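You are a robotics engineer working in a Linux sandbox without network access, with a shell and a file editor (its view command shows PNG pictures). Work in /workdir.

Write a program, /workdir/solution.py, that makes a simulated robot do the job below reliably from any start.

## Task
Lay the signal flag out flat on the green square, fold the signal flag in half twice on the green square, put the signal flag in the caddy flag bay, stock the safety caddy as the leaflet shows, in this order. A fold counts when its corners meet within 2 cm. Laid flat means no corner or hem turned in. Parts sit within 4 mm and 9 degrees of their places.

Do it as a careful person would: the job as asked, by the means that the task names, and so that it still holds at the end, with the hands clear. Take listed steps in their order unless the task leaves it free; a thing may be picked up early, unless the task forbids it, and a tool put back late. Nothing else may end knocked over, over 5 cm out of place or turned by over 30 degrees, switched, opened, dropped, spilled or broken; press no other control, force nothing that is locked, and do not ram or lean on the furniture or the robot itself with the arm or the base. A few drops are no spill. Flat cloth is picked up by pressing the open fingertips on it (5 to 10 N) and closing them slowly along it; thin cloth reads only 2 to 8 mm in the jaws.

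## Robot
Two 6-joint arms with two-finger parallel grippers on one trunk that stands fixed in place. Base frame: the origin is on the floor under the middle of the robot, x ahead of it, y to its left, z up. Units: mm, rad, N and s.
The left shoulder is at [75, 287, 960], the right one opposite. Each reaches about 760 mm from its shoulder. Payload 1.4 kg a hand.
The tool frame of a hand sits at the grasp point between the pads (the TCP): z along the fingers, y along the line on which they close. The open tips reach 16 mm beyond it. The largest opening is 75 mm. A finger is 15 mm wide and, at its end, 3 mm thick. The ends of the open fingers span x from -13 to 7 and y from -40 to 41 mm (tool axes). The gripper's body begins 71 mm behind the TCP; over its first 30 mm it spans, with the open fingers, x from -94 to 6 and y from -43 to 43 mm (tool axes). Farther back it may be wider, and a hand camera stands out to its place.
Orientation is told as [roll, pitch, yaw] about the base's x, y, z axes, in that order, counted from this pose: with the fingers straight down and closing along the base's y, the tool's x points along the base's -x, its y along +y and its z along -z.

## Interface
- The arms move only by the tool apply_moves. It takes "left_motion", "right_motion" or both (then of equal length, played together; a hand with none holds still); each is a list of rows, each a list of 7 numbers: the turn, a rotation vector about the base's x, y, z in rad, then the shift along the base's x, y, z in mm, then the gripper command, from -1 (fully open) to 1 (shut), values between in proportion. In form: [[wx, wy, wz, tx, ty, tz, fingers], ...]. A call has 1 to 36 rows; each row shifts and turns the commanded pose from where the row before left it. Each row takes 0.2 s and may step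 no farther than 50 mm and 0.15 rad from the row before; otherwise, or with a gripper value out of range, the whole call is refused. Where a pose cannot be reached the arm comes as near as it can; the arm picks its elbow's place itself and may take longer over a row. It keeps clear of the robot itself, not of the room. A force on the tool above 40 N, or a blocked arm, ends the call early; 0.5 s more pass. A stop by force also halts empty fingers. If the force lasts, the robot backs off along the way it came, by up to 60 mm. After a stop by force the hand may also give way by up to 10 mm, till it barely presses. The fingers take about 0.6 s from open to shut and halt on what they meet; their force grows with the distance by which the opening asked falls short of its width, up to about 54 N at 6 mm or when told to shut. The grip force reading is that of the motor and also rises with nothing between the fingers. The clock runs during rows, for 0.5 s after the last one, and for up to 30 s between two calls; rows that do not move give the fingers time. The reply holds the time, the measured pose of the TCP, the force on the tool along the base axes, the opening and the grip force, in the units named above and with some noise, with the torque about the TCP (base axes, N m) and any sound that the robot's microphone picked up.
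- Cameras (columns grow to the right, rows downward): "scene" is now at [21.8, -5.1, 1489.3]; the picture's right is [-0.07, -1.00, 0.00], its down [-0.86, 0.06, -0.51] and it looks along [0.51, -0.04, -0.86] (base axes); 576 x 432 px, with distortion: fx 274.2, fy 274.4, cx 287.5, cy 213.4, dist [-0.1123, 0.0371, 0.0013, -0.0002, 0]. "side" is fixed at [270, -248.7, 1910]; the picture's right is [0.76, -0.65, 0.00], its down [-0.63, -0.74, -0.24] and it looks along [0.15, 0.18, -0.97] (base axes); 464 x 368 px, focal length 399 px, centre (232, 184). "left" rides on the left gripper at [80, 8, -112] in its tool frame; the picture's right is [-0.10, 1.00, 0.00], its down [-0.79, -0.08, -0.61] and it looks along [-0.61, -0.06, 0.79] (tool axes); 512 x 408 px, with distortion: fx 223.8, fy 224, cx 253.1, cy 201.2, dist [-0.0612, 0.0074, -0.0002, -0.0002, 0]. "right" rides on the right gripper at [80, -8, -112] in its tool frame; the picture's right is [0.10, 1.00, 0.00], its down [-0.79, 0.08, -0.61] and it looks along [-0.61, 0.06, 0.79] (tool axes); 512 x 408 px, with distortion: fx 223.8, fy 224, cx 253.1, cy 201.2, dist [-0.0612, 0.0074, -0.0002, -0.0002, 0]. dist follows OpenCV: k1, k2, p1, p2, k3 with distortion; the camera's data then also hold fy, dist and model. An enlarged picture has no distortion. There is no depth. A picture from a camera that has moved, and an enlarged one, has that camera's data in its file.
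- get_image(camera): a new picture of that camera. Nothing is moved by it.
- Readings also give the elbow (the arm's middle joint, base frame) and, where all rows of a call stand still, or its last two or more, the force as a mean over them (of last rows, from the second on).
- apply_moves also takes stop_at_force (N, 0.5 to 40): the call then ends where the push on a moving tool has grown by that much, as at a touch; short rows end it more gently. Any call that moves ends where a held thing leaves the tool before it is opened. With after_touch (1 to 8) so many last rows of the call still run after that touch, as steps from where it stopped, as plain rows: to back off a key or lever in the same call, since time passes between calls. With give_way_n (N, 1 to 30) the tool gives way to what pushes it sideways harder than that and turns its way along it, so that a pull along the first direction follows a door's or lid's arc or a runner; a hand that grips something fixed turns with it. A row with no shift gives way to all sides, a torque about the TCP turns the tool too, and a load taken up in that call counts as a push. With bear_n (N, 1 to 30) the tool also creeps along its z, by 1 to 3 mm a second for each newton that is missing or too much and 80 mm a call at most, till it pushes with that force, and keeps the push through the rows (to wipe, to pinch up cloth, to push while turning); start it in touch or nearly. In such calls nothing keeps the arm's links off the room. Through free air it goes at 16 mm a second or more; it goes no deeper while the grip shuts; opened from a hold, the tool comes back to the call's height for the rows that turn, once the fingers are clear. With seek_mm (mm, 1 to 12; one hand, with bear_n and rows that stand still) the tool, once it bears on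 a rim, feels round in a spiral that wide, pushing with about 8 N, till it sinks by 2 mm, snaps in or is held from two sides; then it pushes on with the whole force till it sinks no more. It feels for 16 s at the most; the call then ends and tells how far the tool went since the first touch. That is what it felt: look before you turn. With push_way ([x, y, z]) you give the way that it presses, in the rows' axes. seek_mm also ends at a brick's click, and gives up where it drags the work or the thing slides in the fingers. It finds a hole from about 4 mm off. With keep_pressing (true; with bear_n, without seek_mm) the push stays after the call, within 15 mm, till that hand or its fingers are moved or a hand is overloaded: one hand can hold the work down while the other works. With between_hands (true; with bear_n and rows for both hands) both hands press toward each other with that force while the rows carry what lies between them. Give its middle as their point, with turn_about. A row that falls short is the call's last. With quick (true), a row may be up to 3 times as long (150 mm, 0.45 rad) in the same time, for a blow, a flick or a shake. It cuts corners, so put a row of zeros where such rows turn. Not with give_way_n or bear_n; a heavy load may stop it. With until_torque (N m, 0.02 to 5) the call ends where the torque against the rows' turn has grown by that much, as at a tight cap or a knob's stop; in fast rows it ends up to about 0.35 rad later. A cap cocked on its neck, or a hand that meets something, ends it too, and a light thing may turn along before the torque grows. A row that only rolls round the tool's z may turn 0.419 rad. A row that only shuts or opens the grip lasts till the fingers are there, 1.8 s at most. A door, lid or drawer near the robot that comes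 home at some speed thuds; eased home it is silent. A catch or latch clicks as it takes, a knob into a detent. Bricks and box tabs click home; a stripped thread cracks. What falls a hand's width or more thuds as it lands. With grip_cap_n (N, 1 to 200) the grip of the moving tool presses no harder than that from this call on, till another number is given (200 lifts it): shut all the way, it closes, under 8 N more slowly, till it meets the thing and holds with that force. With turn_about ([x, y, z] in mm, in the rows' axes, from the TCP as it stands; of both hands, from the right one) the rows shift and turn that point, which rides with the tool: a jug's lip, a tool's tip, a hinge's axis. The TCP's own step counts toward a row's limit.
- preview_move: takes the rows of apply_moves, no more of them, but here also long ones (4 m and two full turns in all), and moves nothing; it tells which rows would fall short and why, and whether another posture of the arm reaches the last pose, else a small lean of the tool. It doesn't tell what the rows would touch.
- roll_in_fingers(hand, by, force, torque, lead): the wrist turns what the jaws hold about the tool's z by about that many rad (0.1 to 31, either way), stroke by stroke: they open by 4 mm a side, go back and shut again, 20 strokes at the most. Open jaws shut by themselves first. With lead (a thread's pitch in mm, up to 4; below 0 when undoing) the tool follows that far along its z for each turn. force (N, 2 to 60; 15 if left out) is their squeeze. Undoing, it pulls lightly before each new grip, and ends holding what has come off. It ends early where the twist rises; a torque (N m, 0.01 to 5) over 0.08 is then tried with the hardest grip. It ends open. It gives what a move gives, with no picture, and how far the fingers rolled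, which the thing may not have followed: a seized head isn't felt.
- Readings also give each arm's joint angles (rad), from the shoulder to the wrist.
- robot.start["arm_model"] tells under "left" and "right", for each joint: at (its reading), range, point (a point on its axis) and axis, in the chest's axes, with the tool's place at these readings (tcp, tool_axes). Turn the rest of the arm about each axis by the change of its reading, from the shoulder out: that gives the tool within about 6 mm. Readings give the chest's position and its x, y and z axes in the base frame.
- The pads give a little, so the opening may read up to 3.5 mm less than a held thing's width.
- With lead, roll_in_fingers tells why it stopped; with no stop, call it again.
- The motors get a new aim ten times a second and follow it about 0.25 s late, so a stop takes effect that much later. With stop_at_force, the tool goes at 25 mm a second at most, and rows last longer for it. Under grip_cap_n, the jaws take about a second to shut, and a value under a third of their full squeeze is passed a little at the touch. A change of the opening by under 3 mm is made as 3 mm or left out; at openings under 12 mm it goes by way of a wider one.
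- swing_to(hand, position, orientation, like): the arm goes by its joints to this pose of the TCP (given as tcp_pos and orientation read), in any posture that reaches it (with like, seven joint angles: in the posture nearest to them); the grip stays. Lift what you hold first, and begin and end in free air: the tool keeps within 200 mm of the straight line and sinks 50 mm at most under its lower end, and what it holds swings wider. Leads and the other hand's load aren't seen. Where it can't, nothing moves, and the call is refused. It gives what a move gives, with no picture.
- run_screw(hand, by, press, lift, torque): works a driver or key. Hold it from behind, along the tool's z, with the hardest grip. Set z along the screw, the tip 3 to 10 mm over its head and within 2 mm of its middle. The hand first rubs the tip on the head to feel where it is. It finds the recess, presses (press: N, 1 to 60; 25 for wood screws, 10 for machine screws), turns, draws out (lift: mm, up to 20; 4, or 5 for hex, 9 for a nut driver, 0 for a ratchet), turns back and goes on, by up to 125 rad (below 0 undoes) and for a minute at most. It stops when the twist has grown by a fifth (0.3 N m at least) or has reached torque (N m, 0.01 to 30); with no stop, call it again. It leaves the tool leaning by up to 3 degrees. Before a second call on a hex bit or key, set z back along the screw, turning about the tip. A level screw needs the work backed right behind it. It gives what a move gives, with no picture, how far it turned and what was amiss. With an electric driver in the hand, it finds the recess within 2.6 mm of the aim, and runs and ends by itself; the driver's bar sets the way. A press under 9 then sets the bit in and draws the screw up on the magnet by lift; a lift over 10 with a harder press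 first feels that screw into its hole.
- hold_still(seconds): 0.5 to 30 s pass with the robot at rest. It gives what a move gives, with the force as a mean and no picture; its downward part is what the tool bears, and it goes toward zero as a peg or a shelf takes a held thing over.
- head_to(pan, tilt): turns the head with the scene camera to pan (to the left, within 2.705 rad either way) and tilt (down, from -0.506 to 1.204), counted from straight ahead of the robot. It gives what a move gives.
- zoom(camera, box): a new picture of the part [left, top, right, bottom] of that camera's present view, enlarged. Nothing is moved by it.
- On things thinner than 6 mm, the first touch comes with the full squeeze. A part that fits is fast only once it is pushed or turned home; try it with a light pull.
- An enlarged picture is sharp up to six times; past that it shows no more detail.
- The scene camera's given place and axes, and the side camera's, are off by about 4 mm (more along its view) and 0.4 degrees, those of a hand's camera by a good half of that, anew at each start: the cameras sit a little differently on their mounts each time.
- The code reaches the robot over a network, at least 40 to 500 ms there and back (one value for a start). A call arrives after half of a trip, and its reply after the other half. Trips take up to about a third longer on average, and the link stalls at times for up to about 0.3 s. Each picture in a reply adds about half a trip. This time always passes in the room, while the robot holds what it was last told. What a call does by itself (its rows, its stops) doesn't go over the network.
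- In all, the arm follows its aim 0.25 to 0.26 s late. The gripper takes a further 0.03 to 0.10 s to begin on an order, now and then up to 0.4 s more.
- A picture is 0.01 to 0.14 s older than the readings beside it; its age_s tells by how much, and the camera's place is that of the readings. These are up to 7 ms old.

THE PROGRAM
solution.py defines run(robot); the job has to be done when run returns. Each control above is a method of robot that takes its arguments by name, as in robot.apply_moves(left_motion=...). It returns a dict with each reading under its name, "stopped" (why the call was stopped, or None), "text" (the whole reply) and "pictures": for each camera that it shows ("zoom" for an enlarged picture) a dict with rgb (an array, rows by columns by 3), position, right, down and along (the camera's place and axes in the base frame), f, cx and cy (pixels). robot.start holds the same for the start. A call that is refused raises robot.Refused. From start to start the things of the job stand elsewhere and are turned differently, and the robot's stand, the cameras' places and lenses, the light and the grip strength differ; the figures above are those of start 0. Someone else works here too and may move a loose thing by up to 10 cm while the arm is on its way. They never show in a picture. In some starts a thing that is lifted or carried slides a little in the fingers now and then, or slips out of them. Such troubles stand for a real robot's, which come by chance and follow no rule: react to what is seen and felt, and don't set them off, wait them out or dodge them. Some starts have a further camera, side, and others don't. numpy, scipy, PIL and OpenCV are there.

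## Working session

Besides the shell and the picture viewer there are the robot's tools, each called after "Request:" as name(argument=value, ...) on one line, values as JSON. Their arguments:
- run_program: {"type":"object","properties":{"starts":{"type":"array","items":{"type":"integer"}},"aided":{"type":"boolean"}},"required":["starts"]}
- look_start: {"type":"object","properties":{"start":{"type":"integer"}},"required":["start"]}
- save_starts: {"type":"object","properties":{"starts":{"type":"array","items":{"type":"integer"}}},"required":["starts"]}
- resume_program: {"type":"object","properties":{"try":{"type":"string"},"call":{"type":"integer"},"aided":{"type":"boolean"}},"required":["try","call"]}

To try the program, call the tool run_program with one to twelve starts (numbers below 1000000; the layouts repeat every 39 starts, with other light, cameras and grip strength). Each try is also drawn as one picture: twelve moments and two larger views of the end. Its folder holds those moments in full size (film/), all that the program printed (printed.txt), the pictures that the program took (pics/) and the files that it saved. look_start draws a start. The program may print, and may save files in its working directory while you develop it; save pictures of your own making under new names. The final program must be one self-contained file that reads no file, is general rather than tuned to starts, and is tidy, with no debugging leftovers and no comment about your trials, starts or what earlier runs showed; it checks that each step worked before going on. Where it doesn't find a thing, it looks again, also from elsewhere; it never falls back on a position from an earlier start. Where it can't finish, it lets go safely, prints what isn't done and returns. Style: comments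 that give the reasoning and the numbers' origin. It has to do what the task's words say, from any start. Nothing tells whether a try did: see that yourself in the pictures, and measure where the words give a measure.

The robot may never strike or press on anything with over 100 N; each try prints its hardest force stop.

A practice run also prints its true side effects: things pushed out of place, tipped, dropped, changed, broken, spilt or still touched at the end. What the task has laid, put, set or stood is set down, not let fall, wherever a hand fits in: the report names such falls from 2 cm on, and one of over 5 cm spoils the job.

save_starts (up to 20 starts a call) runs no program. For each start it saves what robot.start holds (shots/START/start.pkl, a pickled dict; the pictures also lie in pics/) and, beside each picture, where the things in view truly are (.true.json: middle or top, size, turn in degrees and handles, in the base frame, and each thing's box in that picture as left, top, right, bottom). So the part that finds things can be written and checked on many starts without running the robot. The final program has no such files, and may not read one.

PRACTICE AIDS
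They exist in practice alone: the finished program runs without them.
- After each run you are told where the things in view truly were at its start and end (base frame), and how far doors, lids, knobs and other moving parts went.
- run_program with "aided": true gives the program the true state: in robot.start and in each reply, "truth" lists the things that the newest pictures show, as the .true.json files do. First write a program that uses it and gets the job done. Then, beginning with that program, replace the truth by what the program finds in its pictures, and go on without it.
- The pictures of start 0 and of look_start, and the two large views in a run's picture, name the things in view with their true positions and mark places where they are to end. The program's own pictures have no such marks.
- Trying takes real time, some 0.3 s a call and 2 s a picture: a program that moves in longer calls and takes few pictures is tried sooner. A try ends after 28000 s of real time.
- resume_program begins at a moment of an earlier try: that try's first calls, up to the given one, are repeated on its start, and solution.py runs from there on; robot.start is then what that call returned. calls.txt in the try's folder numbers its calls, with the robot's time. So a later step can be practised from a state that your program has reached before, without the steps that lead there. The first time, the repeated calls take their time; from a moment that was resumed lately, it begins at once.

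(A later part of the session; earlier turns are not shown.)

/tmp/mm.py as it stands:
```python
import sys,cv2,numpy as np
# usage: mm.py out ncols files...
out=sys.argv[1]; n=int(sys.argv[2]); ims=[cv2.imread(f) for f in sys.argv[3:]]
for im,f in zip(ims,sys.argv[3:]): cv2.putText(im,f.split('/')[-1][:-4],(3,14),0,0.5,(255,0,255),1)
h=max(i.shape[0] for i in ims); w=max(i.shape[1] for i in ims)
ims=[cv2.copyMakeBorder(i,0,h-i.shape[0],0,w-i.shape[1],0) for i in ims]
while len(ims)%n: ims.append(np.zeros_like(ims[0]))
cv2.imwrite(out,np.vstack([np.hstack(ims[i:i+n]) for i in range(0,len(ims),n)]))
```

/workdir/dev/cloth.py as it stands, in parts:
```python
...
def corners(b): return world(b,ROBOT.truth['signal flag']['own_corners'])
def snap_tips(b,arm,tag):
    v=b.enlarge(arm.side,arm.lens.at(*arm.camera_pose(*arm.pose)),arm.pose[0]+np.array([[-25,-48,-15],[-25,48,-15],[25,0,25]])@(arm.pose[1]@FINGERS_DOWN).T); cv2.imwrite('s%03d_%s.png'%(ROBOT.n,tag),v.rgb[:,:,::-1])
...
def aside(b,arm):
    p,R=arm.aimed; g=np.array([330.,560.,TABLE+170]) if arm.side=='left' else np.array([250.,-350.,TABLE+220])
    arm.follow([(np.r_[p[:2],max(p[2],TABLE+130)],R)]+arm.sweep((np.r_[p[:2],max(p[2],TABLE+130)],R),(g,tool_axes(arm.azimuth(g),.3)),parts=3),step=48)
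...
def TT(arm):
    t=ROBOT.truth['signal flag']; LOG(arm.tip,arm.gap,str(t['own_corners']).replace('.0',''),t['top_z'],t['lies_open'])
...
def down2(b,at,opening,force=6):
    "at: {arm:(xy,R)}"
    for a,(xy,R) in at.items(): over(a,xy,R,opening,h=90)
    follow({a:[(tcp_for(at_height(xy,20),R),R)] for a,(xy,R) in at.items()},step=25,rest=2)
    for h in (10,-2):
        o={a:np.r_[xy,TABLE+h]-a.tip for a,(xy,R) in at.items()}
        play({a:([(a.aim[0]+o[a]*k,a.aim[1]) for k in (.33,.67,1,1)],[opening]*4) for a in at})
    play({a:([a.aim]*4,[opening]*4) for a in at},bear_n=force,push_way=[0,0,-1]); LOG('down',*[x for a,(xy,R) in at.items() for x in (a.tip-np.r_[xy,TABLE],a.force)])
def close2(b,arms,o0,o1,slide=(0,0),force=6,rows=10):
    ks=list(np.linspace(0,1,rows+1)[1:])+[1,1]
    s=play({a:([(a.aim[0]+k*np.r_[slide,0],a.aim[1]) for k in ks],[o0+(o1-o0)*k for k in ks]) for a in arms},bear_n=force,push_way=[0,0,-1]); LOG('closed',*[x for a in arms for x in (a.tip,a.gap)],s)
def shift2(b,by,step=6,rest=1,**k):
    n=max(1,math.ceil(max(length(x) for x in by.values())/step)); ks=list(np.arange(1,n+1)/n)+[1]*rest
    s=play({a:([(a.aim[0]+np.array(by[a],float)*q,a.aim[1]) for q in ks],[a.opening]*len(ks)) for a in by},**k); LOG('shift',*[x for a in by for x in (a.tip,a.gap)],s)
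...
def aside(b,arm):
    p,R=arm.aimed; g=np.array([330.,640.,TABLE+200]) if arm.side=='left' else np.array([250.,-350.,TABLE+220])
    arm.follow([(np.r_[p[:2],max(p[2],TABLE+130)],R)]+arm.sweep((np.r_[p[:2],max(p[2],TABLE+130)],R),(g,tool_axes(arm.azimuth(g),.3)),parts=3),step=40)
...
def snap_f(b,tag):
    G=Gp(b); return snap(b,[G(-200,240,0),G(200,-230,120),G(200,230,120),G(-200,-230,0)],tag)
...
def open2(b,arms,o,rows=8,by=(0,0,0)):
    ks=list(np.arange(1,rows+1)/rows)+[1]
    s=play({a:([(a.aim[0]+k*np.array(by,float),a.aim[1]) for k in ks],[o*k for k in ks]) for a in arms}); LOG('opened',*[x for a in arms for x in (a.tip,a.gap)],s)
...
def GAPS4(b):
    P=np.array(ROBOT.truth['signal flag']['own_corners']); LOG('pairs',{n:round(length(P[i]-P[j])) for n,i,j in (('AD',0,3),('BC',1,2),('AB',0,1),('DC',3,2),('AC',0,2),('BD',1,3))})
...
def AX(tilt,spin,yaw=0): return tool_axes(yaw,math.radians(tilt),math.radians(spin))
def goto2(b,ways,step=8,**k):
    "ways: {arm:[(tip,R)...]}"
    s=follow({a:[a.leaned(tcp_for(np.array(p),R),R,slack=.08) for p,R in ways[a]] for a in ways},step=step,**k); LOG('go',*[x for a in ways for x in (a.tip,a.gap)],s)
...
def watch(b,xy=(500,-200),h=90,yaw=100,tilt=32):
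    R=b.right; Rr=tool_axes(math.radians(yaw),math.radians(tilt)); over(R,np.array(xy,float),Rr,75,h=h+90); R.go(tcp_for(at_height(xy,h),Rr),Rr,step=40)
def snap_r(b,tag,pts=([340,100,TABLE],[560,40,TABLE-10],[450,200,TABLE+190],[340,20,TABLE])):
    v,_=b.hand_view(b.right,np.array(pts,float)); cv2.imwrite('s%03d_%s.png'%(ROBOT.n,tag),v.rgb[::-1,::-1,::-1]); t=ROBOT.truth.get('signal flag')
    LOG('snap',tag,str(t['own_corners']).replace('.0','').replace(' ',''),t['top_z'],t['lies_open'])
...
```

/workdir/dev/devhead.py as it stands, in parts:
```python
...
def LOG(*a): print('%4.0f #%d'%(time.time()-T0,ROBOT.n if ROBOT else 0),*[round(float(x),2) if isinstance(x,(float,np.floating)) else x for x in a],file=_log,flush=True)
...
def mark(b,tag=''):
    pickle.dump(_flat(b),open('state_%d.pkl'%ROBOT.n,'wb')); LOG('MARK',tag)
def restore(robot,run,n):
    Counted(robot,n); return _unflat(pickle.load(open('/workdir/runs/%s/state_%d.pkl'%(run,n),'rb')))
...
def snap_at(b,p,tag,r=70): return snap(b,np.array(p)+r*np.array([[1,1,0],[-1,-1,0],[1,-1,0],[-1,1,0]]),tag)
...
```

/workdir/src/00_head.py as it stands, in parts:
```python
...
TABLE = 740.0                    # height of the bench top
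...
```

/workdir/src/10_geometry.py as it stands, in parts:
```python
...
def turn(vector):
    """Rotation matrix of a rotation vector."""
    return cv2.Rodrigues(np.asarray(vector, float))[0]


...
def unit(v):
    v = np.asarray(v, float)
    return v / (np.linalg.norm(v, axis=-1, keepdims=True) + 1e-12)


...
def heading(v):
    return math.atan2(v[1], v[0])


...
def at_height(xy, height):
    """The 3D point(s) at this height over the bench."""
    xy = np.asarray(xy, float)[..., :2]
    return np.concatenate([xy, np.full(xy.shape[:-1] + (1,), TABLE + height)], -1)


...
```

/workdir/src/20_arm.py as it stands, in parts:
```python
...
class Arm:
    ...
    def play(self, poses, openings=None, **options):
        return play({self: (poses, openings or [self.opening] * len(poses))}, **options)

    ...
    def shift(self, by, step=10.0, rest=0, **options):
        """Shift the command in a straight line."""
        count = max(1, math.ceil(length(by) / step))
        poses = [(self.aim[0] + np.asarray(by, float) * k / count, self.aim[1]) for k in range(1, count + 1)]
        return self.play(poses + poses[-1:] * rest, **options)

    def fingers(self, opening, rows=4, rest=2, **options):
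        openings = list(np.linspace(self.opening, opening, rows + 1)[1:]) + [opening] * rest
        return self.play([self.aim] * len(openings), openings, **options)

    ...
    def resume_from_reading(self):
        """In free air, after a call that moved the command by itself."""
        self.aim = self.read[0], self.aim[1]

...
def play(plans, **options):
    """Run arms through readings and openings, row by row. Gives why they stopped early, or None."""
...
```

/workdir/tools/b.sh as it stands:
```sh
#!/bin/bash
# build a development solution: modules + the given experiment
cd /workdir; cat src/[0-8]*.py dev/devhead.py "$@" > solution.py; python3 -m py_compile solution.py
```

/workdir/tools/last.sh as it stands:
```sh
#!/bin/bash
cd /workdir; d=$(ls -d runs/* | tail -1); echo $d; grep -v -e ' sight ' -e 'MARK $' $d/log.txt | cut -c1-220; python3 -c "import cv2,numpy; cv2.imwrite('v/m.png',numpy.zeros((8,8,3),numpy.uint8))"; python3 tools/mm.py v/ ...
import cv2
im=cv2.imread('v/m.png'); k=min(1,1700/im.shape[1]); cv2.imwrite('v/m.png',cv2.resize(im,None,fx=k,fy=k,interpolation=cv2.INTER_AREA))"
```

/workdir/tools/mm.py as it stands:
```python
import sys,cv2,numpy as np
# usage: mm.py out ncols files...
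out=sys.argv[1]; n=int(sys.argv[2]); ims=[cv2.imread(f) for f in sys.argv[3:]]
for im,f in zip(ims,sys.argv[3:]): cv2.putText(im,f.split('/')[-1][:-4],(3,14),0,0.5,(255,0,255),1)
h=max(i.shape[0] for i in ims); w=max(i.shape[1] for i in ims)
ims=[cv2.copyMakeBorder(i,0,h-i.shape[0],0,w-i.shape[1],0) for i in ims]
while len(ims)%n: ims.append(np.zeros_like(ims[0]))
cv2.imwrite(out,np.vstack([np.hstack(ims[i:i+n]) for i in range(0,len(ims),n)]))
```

View /workdir/v/m.png

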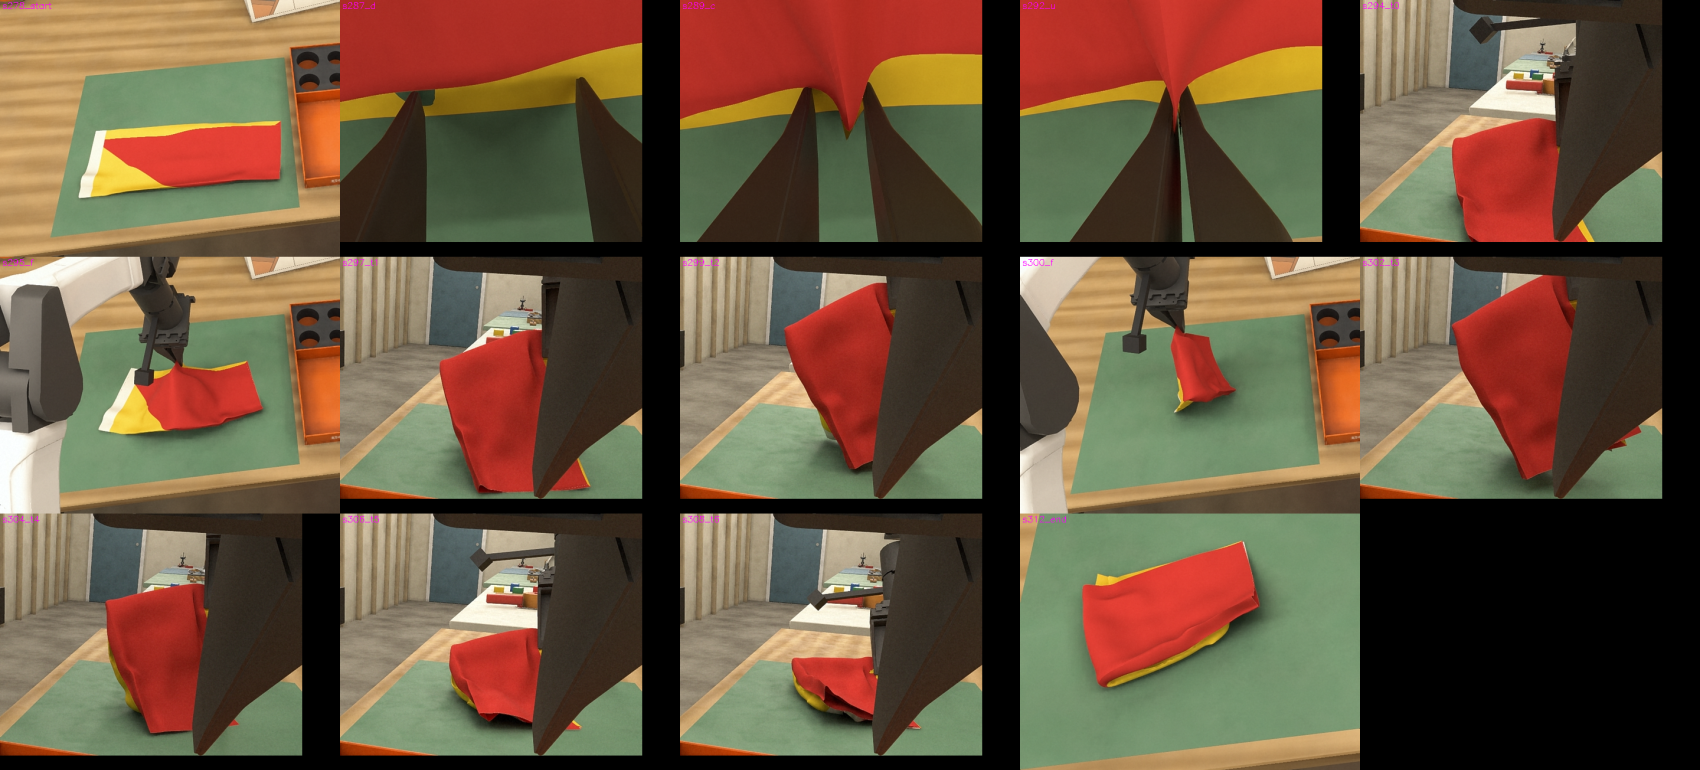

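```bash
cd /workdir; cat >> dev/cloth.py <<'EOF'
def lay_try(robot,path,ck=('105_start0',299),x=500,step=10,at=(440,120)):
    b=restore(robot,*ck); L,R=b.left,b.right; pts=([340,250,TABLE],[600,200,TABLE-10],[450,250,TABLE+220],[340,60,TABLE])
    P=lambda y,h,dx=0,t=0,r=0,w=0:(at_height((x+dx,y),h),turn([math.radians(r),0,0])@AX(t,0,math.radians(w)))
    for j,q in enumerate(path):
        goto2(b,{L:[P(*k) for k in q]},step=step if j else 20); snap_f(b,'t%d'%j); mark(b)
    open2(b,(L,),30,rows=4); shift2(b,{L:[0,-10,70]},step=12)
    aside(b,L); snap_at(b,[*at,TABLE],'end',r=130); GAPS4(b); mark(b,'e')
EOF
cat > dev/e94.py <<'EOF'
def run(robot): lay_try(robot,([(300,215,-20),(410,215,-30)],[(375,185,-30),(320,165,-30)],[(240,135,-30)],[(160,95,-30,5)],[(90,55,-30,10)],[(35,20,-30,12)]))
EOF
tools/b.sh dev/cloth.py dev/e94.py
```

```text
(no output)
```

Request:
resume_program(try="105_start0", call=299, aided=true)

```text
start 0: the program ran to its end; ended at 667 s after 16 calls; force stops 0; side effects: none; picture: runs/106_start0/film.png
truly, at the start (base frame, mm): signal flag middle [485.0, 176.0, 743.0], its own corners [[326.0, 320.0, 740.0], [334.0, 25.0, 740.0], [550.0, 239.0, 741.0], [629.0, 351.0, 740.0]], 74% lying open; green square top [485.0, 215.0, 740.0], turned -90.0 degrees; caddy flag bay top [437.0, -135.0, 744.0], turned -90.0 degrees; signal horn middle [485.0, -342.0, 804.0], turned 43.0 degrees; flashlight middle [572.0, -547.0, 797.0], turned 57.0 degrees; spare plug tube middle [487.0, -420.0, 790.0], turned -137.0 degrees; shear pin tube middle [365.0, -455.0, 775.0], turned -53.0 degrees; large bung middle [425.0, -474.0, 782.0], turned 18.0 degrees; medium bung middle [553.0, -440.0, 776.0], turned -125.0 degrees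; small bung middle [420.0, -359.0, 770.0], turned -109.0 degrees; patch tub middle [360.0, -324.0, 778.0], turned -177.0 degrees; safety caddy middle [500.0, -135.0, 760.0], turned -90.0 degrees
truly, at the end (base frame, mm): signal flag middle [451.0, 119.0, 749.0], its own corners [[550.0, 179.0, 740.0], [543.0, 170.0, 740.0], [563.0, 135.0, 740.0], [536.0, 184.0, 741.0]], 24% lying open; green square top [485.0, 215.0, 740.0], turned -90.0 degrees; caddy flag bay top [437.0, -135.0, 744.0], turned -90.0 degrees; signal horn middle [485.0, -342.0, 804.0], turned 43.0 degrees; flashlight middle [572.0, -547.0, 797.0], turned 57.0 degrees; spare plug tube middle [487.0, -420.0, 790.0], turned -137.0 degrees; shear pin tube middle [365.0, -455.0, 775.0], turned -53.0 degrees; large bung middle [425.0, -474.0, 782.0], turned 18.0 degrees; medium bung middle [553.0, -440.0, 776.0], turned -125.0 degrees; small bung middle [420.0, -359.0, 770.0], turned -109.0 degrees; patch tub middle [360.0, -324.0, 778.0], turned -177.0 degrees; safety caddy middle [500.0, -135.0, 760.0], turned -90.0 degrees
```

```bash
cd /workdir; tools/last.sh 4
```

```text
runs/106_start0
  94 #300 go [470.25 411.37 959.41] 1.8 None
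  96 #301 snap t0 [[531,423,814],[541,421,823],[553,420,839],[527,453,828]] 989.0 0.12
 107 #302 go [470.55 324.54 909.99] 1.8 None
 109 #303 snap t1 [[528,338,766],[532,337,774],[541,339,786],[522,362,779]] 943.0 0.11
 119 #304 go [469.2  242.63 879.73] 1.8 None
 121 #305 snap t2 [[518,291,740],[512,281,745],[525,267,757],[518,312,758]] 913.0 0.14
 134 #306 go [467.86 161.23 841.43] 1.8 None
 136 #307 snap t3 [[528,272,740],[518,264,741],[537,225,740],[517,272,746]] 873.0 0.2
 149 #308 go [467.11  91.41 801.12] 1.8 None
 151 #309 snap t4 [[534,226,740],[524,219,740],[547,185,740],[521,226,741]] 832.0 0.23
 163 #310 go [467.58  37.22 764.12] 1.8 None
 165 #311 snap t5 [[547,176,740],[540,168,740],[560,138,740],[535,179,743]] 794.0 0.24
 177 #312 opened [468.77  36.97 763.06] 30.6 None
 187 #313 shift [469.56  25.78 830.53] 30.6 None
 196 #315 snap end [[550,179,740],[543,170,740],[563,135,740],[536,184,741]] 781.0 0.24
 196 #315 pairs {'AD': 15, 'BC': 40, 'AB': 11, 'DC': 56, 'AC': 46, 'BD': 16}
 196 #315 MARK e
```

View /workdir/v/m.png

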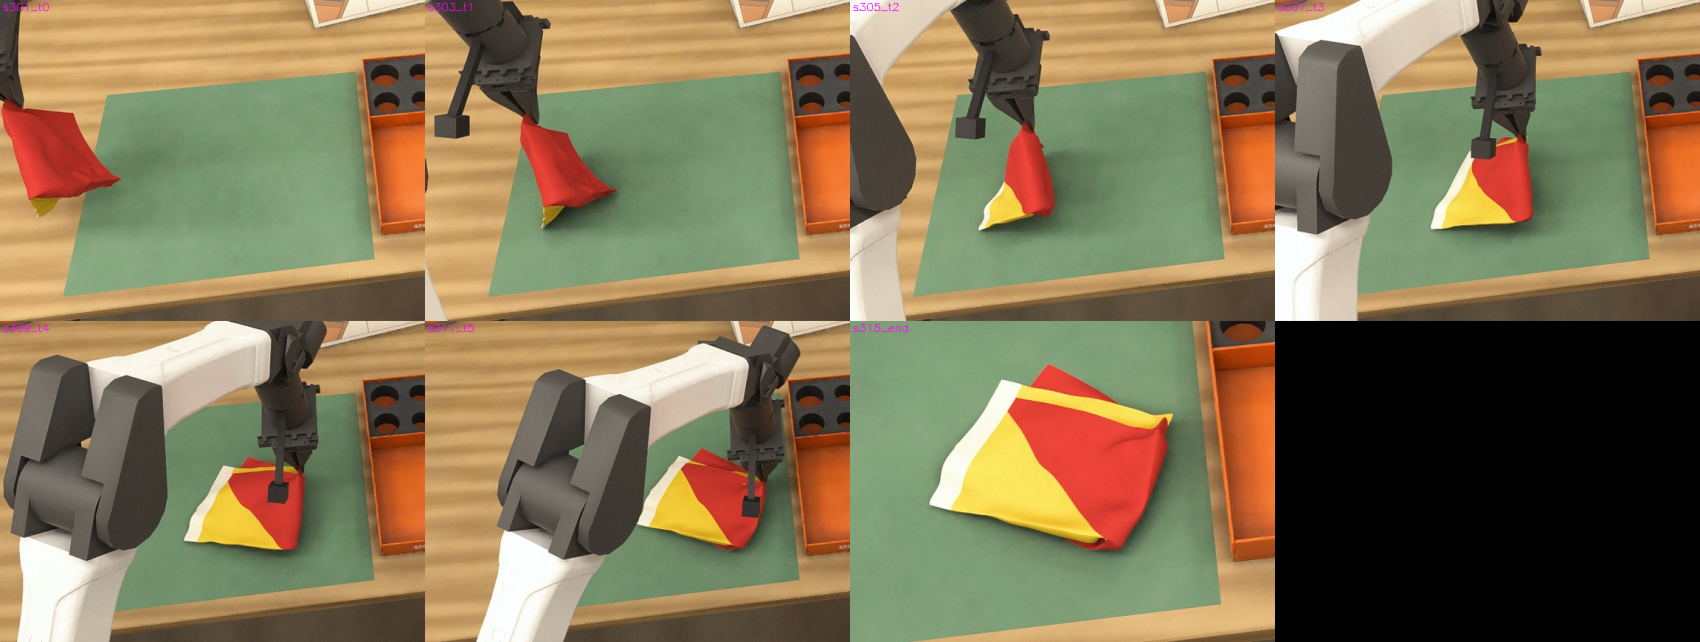

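```bash
cd /workdir; cat >> dev/cloth.py <<'EOF'
def tent_regrip(b,c,dx=-70,h0=55,h1=14,o=72,pts=None):
    L=b.left; P=lambda dx,h,t=0:(at_height(np.array(c)+[dx,0],h),AX(t,0,0))
    goto2(b,{L:[P(0,h0,8)]}); open2(b,(L,),o,rows=6); snap_tips(b,L,'o'); snap_f(b,'open'); mark(b)
    goto2(b,{L:[P(dx/2,h0-5,4),P(dx,h0-15)]}); L.shift(P(dx,h1)[0]-L.tip,step=6,rest=1); LOG(L.tip); snap_tips(b,L,'d')
    L.fingers(19,rows=8,rest=0); snap_tips(b,L,'c'); L.play([L.aim],[0]); LOG('gap',L.gap); TT(L); mark(b,'regrip')
def lay_path(b,x,path,step=10,at=(440,120),side=None):
    L=b.left
    P=lambda y,h,dx=0,t=0,r=0,w=0:(at_height((x+dx,y),h),turn([math.radians(r),0,0])@AX(t,0,math.radians(w)))
    for j,q in enumerate(path):
        goto2(b,{L:[P(*k) for k in q]},step=step if j!=1 else 20); snap_f(b,'t%d'%j); mark(b)
        if side and j==0: snap_r(b,'side',side)
    open2(b,(L,),30,rows=4); shift2(b,{L:[0,-10,70]},step=12)
    aside(b,L); snap_at(b,[*at,TABLE],'end',r=130); GAPS4(b); mark(b,'e')
EOF
cat > dev/e95.py <<'EOF'
def run(robot):
    b=restore(robot,'105_start0',295 if 0 else 294); L,R=b.left,b.right
    tent_regrip(b,(501,204))
    lay_path(b,431,([(204,90),(204,180)],[(300,190),(400,190)],[(360,160),(300,140)],[(220,115)],[(140,80)],[(80,50,0,5),(35,20,0,5)]),side=([320,200,TABLE],[540,200,TABLE-10],[450,200,TABLE+220],[340,60,TABLE]))
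EOF
tools/b.sh dev/cloth.py dev/e95.py
```

```text
(no output)
```

Request:
resume_program(try="105_start0", call=294, aided=true)

```text
start 0: the program ran to its end; ended at 677 s after 27 calls; force stops 0; side effects: none; picture: runs/107_start0/film.png
truly, at the start (base frame, mm): signal flag middle [485.0, 176.0, 743.0], its own corners [[326.0, 320.0, 740.0], [334.0, 25.0, 740.0], [550.0, 239.0, 741.0], [629.0, 351.0, 740.0]], 74% lying open; green square top [485.0, 215.0, 740.0], turned -90.0 degrees; caddy flag bay top [437.0, -135.0, 744.0], turned -90.0 degrees; signal horn middle [485.0, -342.0, 804.0], turned 43.0 degrees; flashlight middle [572.0, -547.0, 797.0], turned 57.0 degrees; spare plug tube middle [487.0, -420.0, 790.0], turned -137.0 degrees; shear pin tube middle [365.0, -455.0, 775.0], turned -53.0 degrees; large bung middle [425.0, -474.0, 782.0], turned 18.0 degrees; medium bung middle [553.0, -440.0, 776.0], turned -125.0 degrees; small bung middle [420.0, -359.0, 770.0], turned -109.0 degrees; patch tub middle [360.0, -324.0, 778.0], turned -177.0 degrees; safety caddy middle [500.0, -135.0, 760.0], turned -90.0 degrees
truly, at the end (base frame, mm): signal flag middle [443.0, 81.0, 748.0], its own corners [[525.0, 170.0, 740.0], [517.0, 161.0, 740.0], [525.0, 143.0, 740.0], [504.0, 166.0, 742.0]], 23% lying open; green square top [485.0, 215.0, 740.0], turned -90.0 degrees; caddy flag bay top [437.0, -135.0, 744.0], turned -90.0 degrees; signal horn middle [485.0, -342.0, 804.0], turned 43.0 degrees; flashlight middle [572.0, -547.0, 797.0], turned 57.0 degrees; spare plug tube middle [487.0, -420.0, 790.0], turned -137.0 degrees; shear pin tube middle [365.0, -455.0, 775.0], turned -53.0 degrees; large bung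 middle [425.0, -474.0, 782.0], turned 18.0 degrees; medium bung middle [553.0, -440.0, 776.0], turned -125.0 degrees; small bung middle [420.0, -359.0, 770.0], turned -109.0 degrees; patch tub middle [360.0, -324.0, 778.0], turned -177.0 degrees; safety caddy middle [500.0, -135.0, 760.0], turned -90.0 degrees
```

```bash
cd /workdir; tools/last.sh 4
```

```text
runs/107_start0
  80 #295 go [498.93 203.81 801.68] 1.8 None
  87 #296 opened [500.87 204.48 800.22] 71.7 None
  88 #298 snap open [[558,324,740],[546,85,740],[540,87,741],[538,325,742]] 796.0 0.38
  97 #299 go [428.88 209.27 781.67] 71.7 None
 102 #300 [432.69 202.63 758.41]
 120 #304 gap 2.1
 120 #304 [432.61 201.72 758.07] 2.1 [[551, 314, 740], [544, 86, 740], [538, 88, 741], [528, 310, 746]] 803.0 0.34
 120 #304 MARK regrip
 140 #305 go [433.18 206.1  921.35] 2.1 None
 141 #306 snap t0 [[525,252,784],[534,186,788],[535,184,800],[505,244,787]] 966.0 0.12
 144 #307 snap side [[525,252,784],[534,186,788],[535,184,800],[505,244,787]] 966.0 0.12
 157 #308 go [431.48 398.42 934.97] 2.1 None
 159 #309 snap t1 [[531,438,799],[539,378,805],[540,377,817],[510,436,803]] 982.0 0.12
 173 #310 go [430.42 302.49 886.61] 2.1 None
 175 #311 snap t2 [[519,339,743],[526,283,749],[528,283,760],[498,337,749]] 929.0 0.11
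 187 #312 go [429.   223.17 861.23] 2.1 None
 189 #313 snap t3 [[520,303,740],[516,286,740],[523,258,743],[499,297,745]] 904.0 0.14
 202 #314 go [429.45 145.63 825.95] 2.1 None
 204 #315 snap t4 [[521,254,740],[512,246,740],[523,224,740],[500,249,741]] 869.0 0.17
 228 #316 go [429.22  37.91 765.26] 2.1 None
 231 #317 snap t5 [[524,169,740],[517,161,740],[525,143,740],[503,166,741]] 812.0 0.19
 241 #318 opened [431.14  35.95 765.5 ] 30.1 None
 250 #319 shift [430.87  26.67 831.4 ] 30.1 None
 258 #321 snap end [[525,170,740],[517,161,740],[525,143,740],[504,166,742]] 777.0 0.23
 258 #321 pairs {'AD': 21, 'BC': 20, 'AB': 12, 'DC': 31, 'AC': 27, 'BD': 14}
 258 #321 MARK e
```

View /workdir/v/m.png

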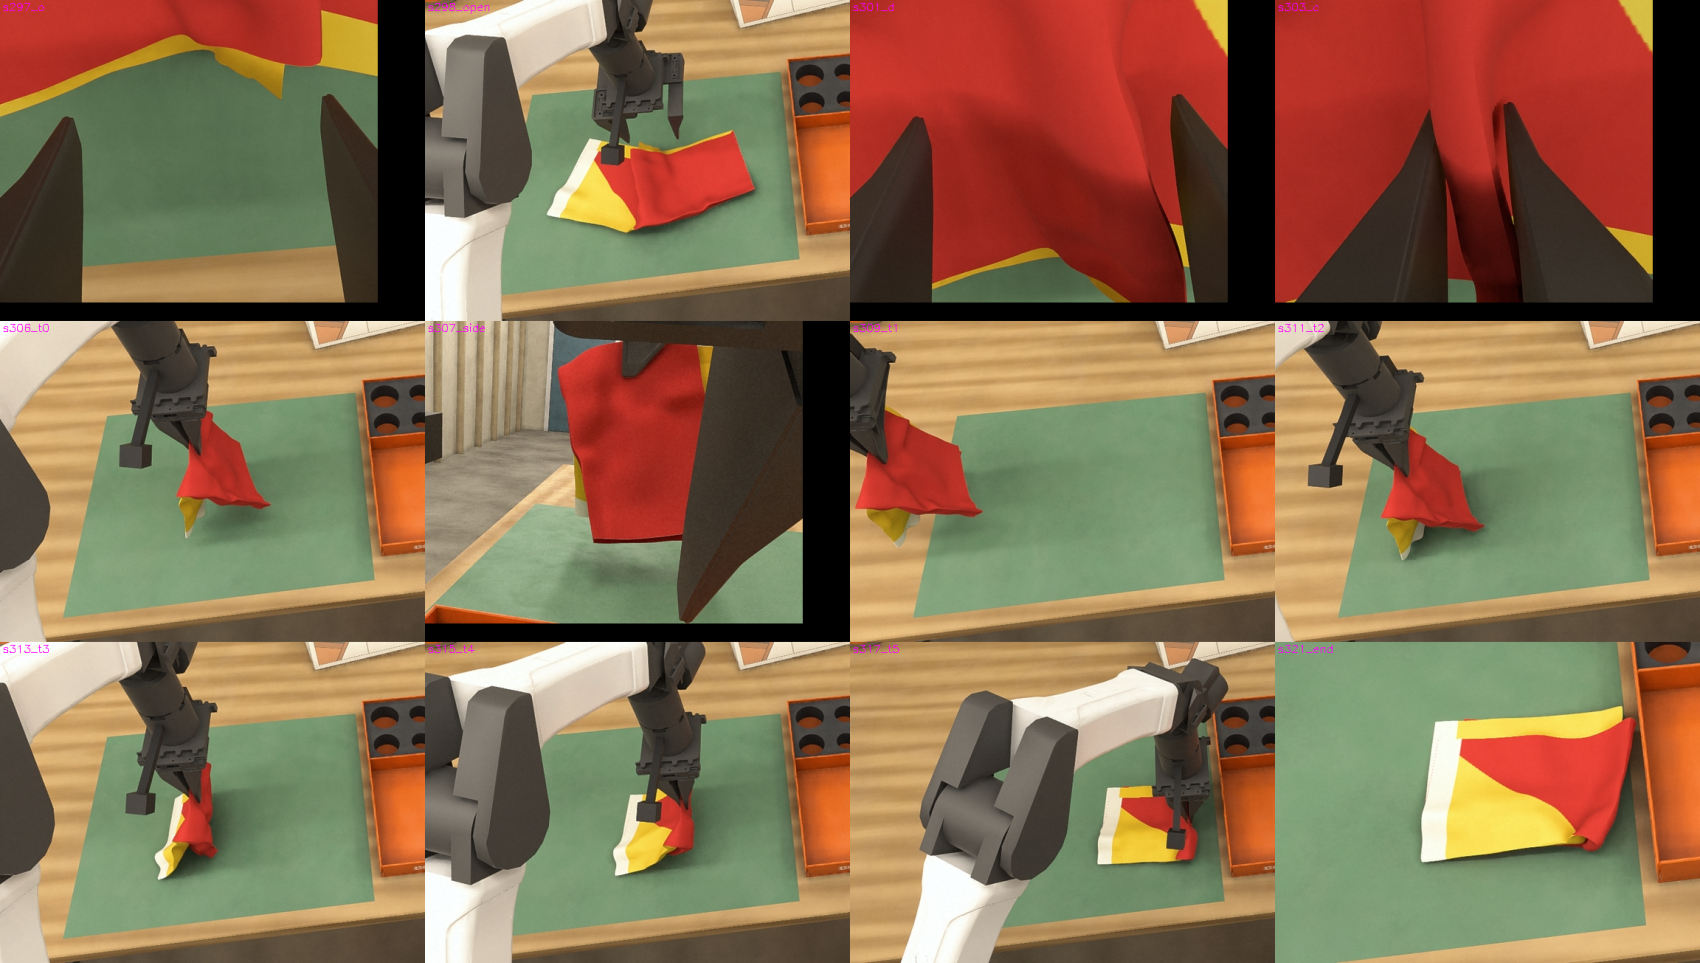

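```bash
cd /workdir; cat > dev/e96.py <<'EOF'
def run(robot):
    b=restore(robot,'103_start0',277); L,R=b.left,b.right; snap_f(b,'start')
    A,B,C,D=corners(b); v=unit(B-A); u=np.array([-v[1],v[0]]); c=(A+B)/2-122*u; yaw=heading(u); LOG(c)
    watch(b,(440,-190),h=130,tilt=35); side=([320,200,TABLE],[540,200,TABLE-10],[450,200,TABLE+220],[340,60,TABLE])
    down2(b,{L:(c,AX(0,0,yaw))},72,6); snap_tips(b,L,'d')
    close2(b,(L,),72,19,rows=12,force=6); snap_tips(b,L,'c'); L.play([L.aim],[0]); LOG('gap',L.gap); TT(L)
    shift2(b,{L:[0,0,22]},step=5); L.resume_from_reading(); goto2(b,{L:[(at_height(c,32),AX(0,0,yaw))]}); snap_f(b,'tent'); mark(b,'tent')
    open2(b,(L,),72,rows=6); snap_f(b,'open'); mark(b,'open'); m=c+50*u
    goto2(b,{L:[(at_height(m,32),AX(0,0,yaw))]}); L.shift(at_height(m,8)-L.tip,step=6,rest=1); LOG(L.tip); snap_tips(b,L,'d')
    L.fingers(19,rows=8,rest=0); L.play([L.aim],[0]); LOG('gap',L.gap); TT(L); mark(b,'regrip')
    lay_path(b,m[0],([(204,90),(204,180)],[(300,190),(400,190)],[(360,160),(300,140),(220,115)],[(140,80),(90,50,0,5),(55,20,0,5)]),side=side)
EOF
tools/b.sh dev/cloth.py dev/e96.py
```

```text
(no output)
```

Request:
resume_program(try="103_start0", call=277, aided=true)

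```text
start 0: the program ran to its end; ended at 673 s after 35 calls; force stops 0; side effects: none; picture: runs/108_start0/film.png
truly, at the start (base frame, mm): signal flag middle [485.0, 176.0, 743.0], its own corners [[326.0, 320.0, 740.0], [334.0, 25.0, 740.0], [550.0, 239.0, 741.0], [629.0, 351.0, 740.0]], 74% lying open; green square top [485.0, 215.0, 740.0], turned -90.0 degrees; caddy flag bay top [437.0, -135.0, 744.0], turned -90.0 degrees; signal horn middle [485.0, -342.0, 804.0], turned 43.0 degrees; flashlight middle [572.0, -547.0, 797.0], turned 57.0 degrees; spare plug tube middle [487.0, -420.0, 790.0], turned -137.0 degrees; shear pin tube middle [365.0, -455.0, 775.0], turned -53.0 degrees; large bung middle [425.0, -474.0, 782.0], turned 18.0 degrees; medium bung middle [553.0, -440.0, 776.0], turned -125.0 degrees; small bung middle [420.0, -359.0, 770.0], turned -109.0 degrees; patch tub middle [360.0, -324.0, 778.0], turned -177.0 degrees; safety caddy middle [500.0, -135.0, 760.0], turned -90.0 degrees
truly, at the end (base frame, mm): signal flag middle [427.0, 107.0, 747.0], its own corners [[492.0, 212.0, 740.0], [494.0, 192.0, 740.0], [489.0, 177.0, 740.0], [473.0, 206.0, 742.0]], 24% lying open; green square top [485.0, 215.0, 740.0], turned -90.0 degrees; caddy flag bay top [437.0, -135.0, 744.0], turned -90.0 degrees; signal horn middle [485.0, -342.0, 804.0], turned 43.0 degrees; flashlight middle [572.0, -547.0, 797.0], turned 57.0 degrees; spare plug tube middle [487.0, -420.0, 790.0], turned -137.0 degrees; shear pin tube middle [365.0, -455.0, 775.0], turned -53.0 degrees; large bung middle [425.0, -474.0, 782.0], turned 18.0 degrees; medium bung middle [553.0, -440.0, 776.0], turned -125.0 degrees; small bung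 middle [420.0, -359.0, 770.0], turned -109.0 degrees; patch tub middle [360.0, -324.0, 778.0], turned -177.0 degrees; safety caddy middle [500.0, -135.0, 760.0], turned -90.0 degrees
```

```bash
cd /workdir; tools/last.sh 4
```

```text
runs/108_start0
   1 #278 snap start [[518,390,740],[495,15,740],[484,16,741],[495,390,741]] 758.0 0.48
   1 #278 [378.18 211.34]
  23 #285 down [-0.51  0.54 -3.7 ] [-0.27  0.46  8.59]
  43 #287 closed [376.58 211.56 736.52] 17.8 None
  83 #289 gap 2.6
  83 #289 [376.47 211.13 736.51] 2.6 [[488, 373, 740], [473, 37, 740], [463, 42, 741], [464, 368, 743]] 778.0 0.4
  93 #290 shift [378.42 210.96 753.16] 2.6 None
 101 #291 go [378.5  211.73 771.21] 2.6 None
 103 #292 snap tent [[487,365,740],[474,46,740],[466,51,741],[465,360,743]] 805.0 0.39
 103 #292 MARK tent
 114 #293 opened [378.34 212.06 772.54] 72.3 None
 116 #294 snap open [[489,368,740],[477,41,740],[467,45,741],[467,363,743]] 780.0 0.4
 116 #294 MARK open
 118 #295 go [429.77 208.02 774.7 ] 72.3 None
 121 #296 [426.19 209.07 749.42]
 137 #299 gap 2.1
 137 #299 [424.96 209.26 746.44] 2.1 [[492, 366, 740], [475, 53, 740], [471, 60, 741], [471, 362, 743]] 780.0 0.38
 137 #299 MARK regrip
 160 #300 go [429.63 204.51 918.82] 2.1 None
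 162 #301 snap t0 [[499,197,759],[490,202,764],[485,188,772],[485,219,767]] 953.0 0.07
 164 #302 snap side [[498,193,759],[490,198,765],[484,189,772],[485,218,767]] 954.0 0.08
 176 #303 go [428.43 399.01 933.41] 2.1 None
 178 #304 snap t1 [[504,392,776],[498,395,781],[491,386,788],[492,416,785]] 970.0 0.08
 200 #305 go [427.53 221.21 859.27] 2.1 None
 202 #306 snap t2 [[488,326,740],[489,304,740],[478,290,740],[473,319,745]] 892.0 0.14
 229 #307 go [425.36  57.08 763.79] 2.1 None
 231 #308 snap t3 [[492,214,740],[494,193,740],[488,177,740],[473,207,742]] 800.0 0.21
 246 #309 opened [425.91  56.75 762.25] 29.8 None
 257 #310 shift [428.2   47.16 830.05] 29.8 None
 263 #312 snap end [[492,212,740],[494,192,740],[489,177,740],[473,206,742]] 764.0 0.24
 263 #312 pairs {'AD': 20, 'BC': 16, 'AB': 20, 'DC': 33, 'AC': 35, 'BD': 25}
 263 #312 MARK e
```

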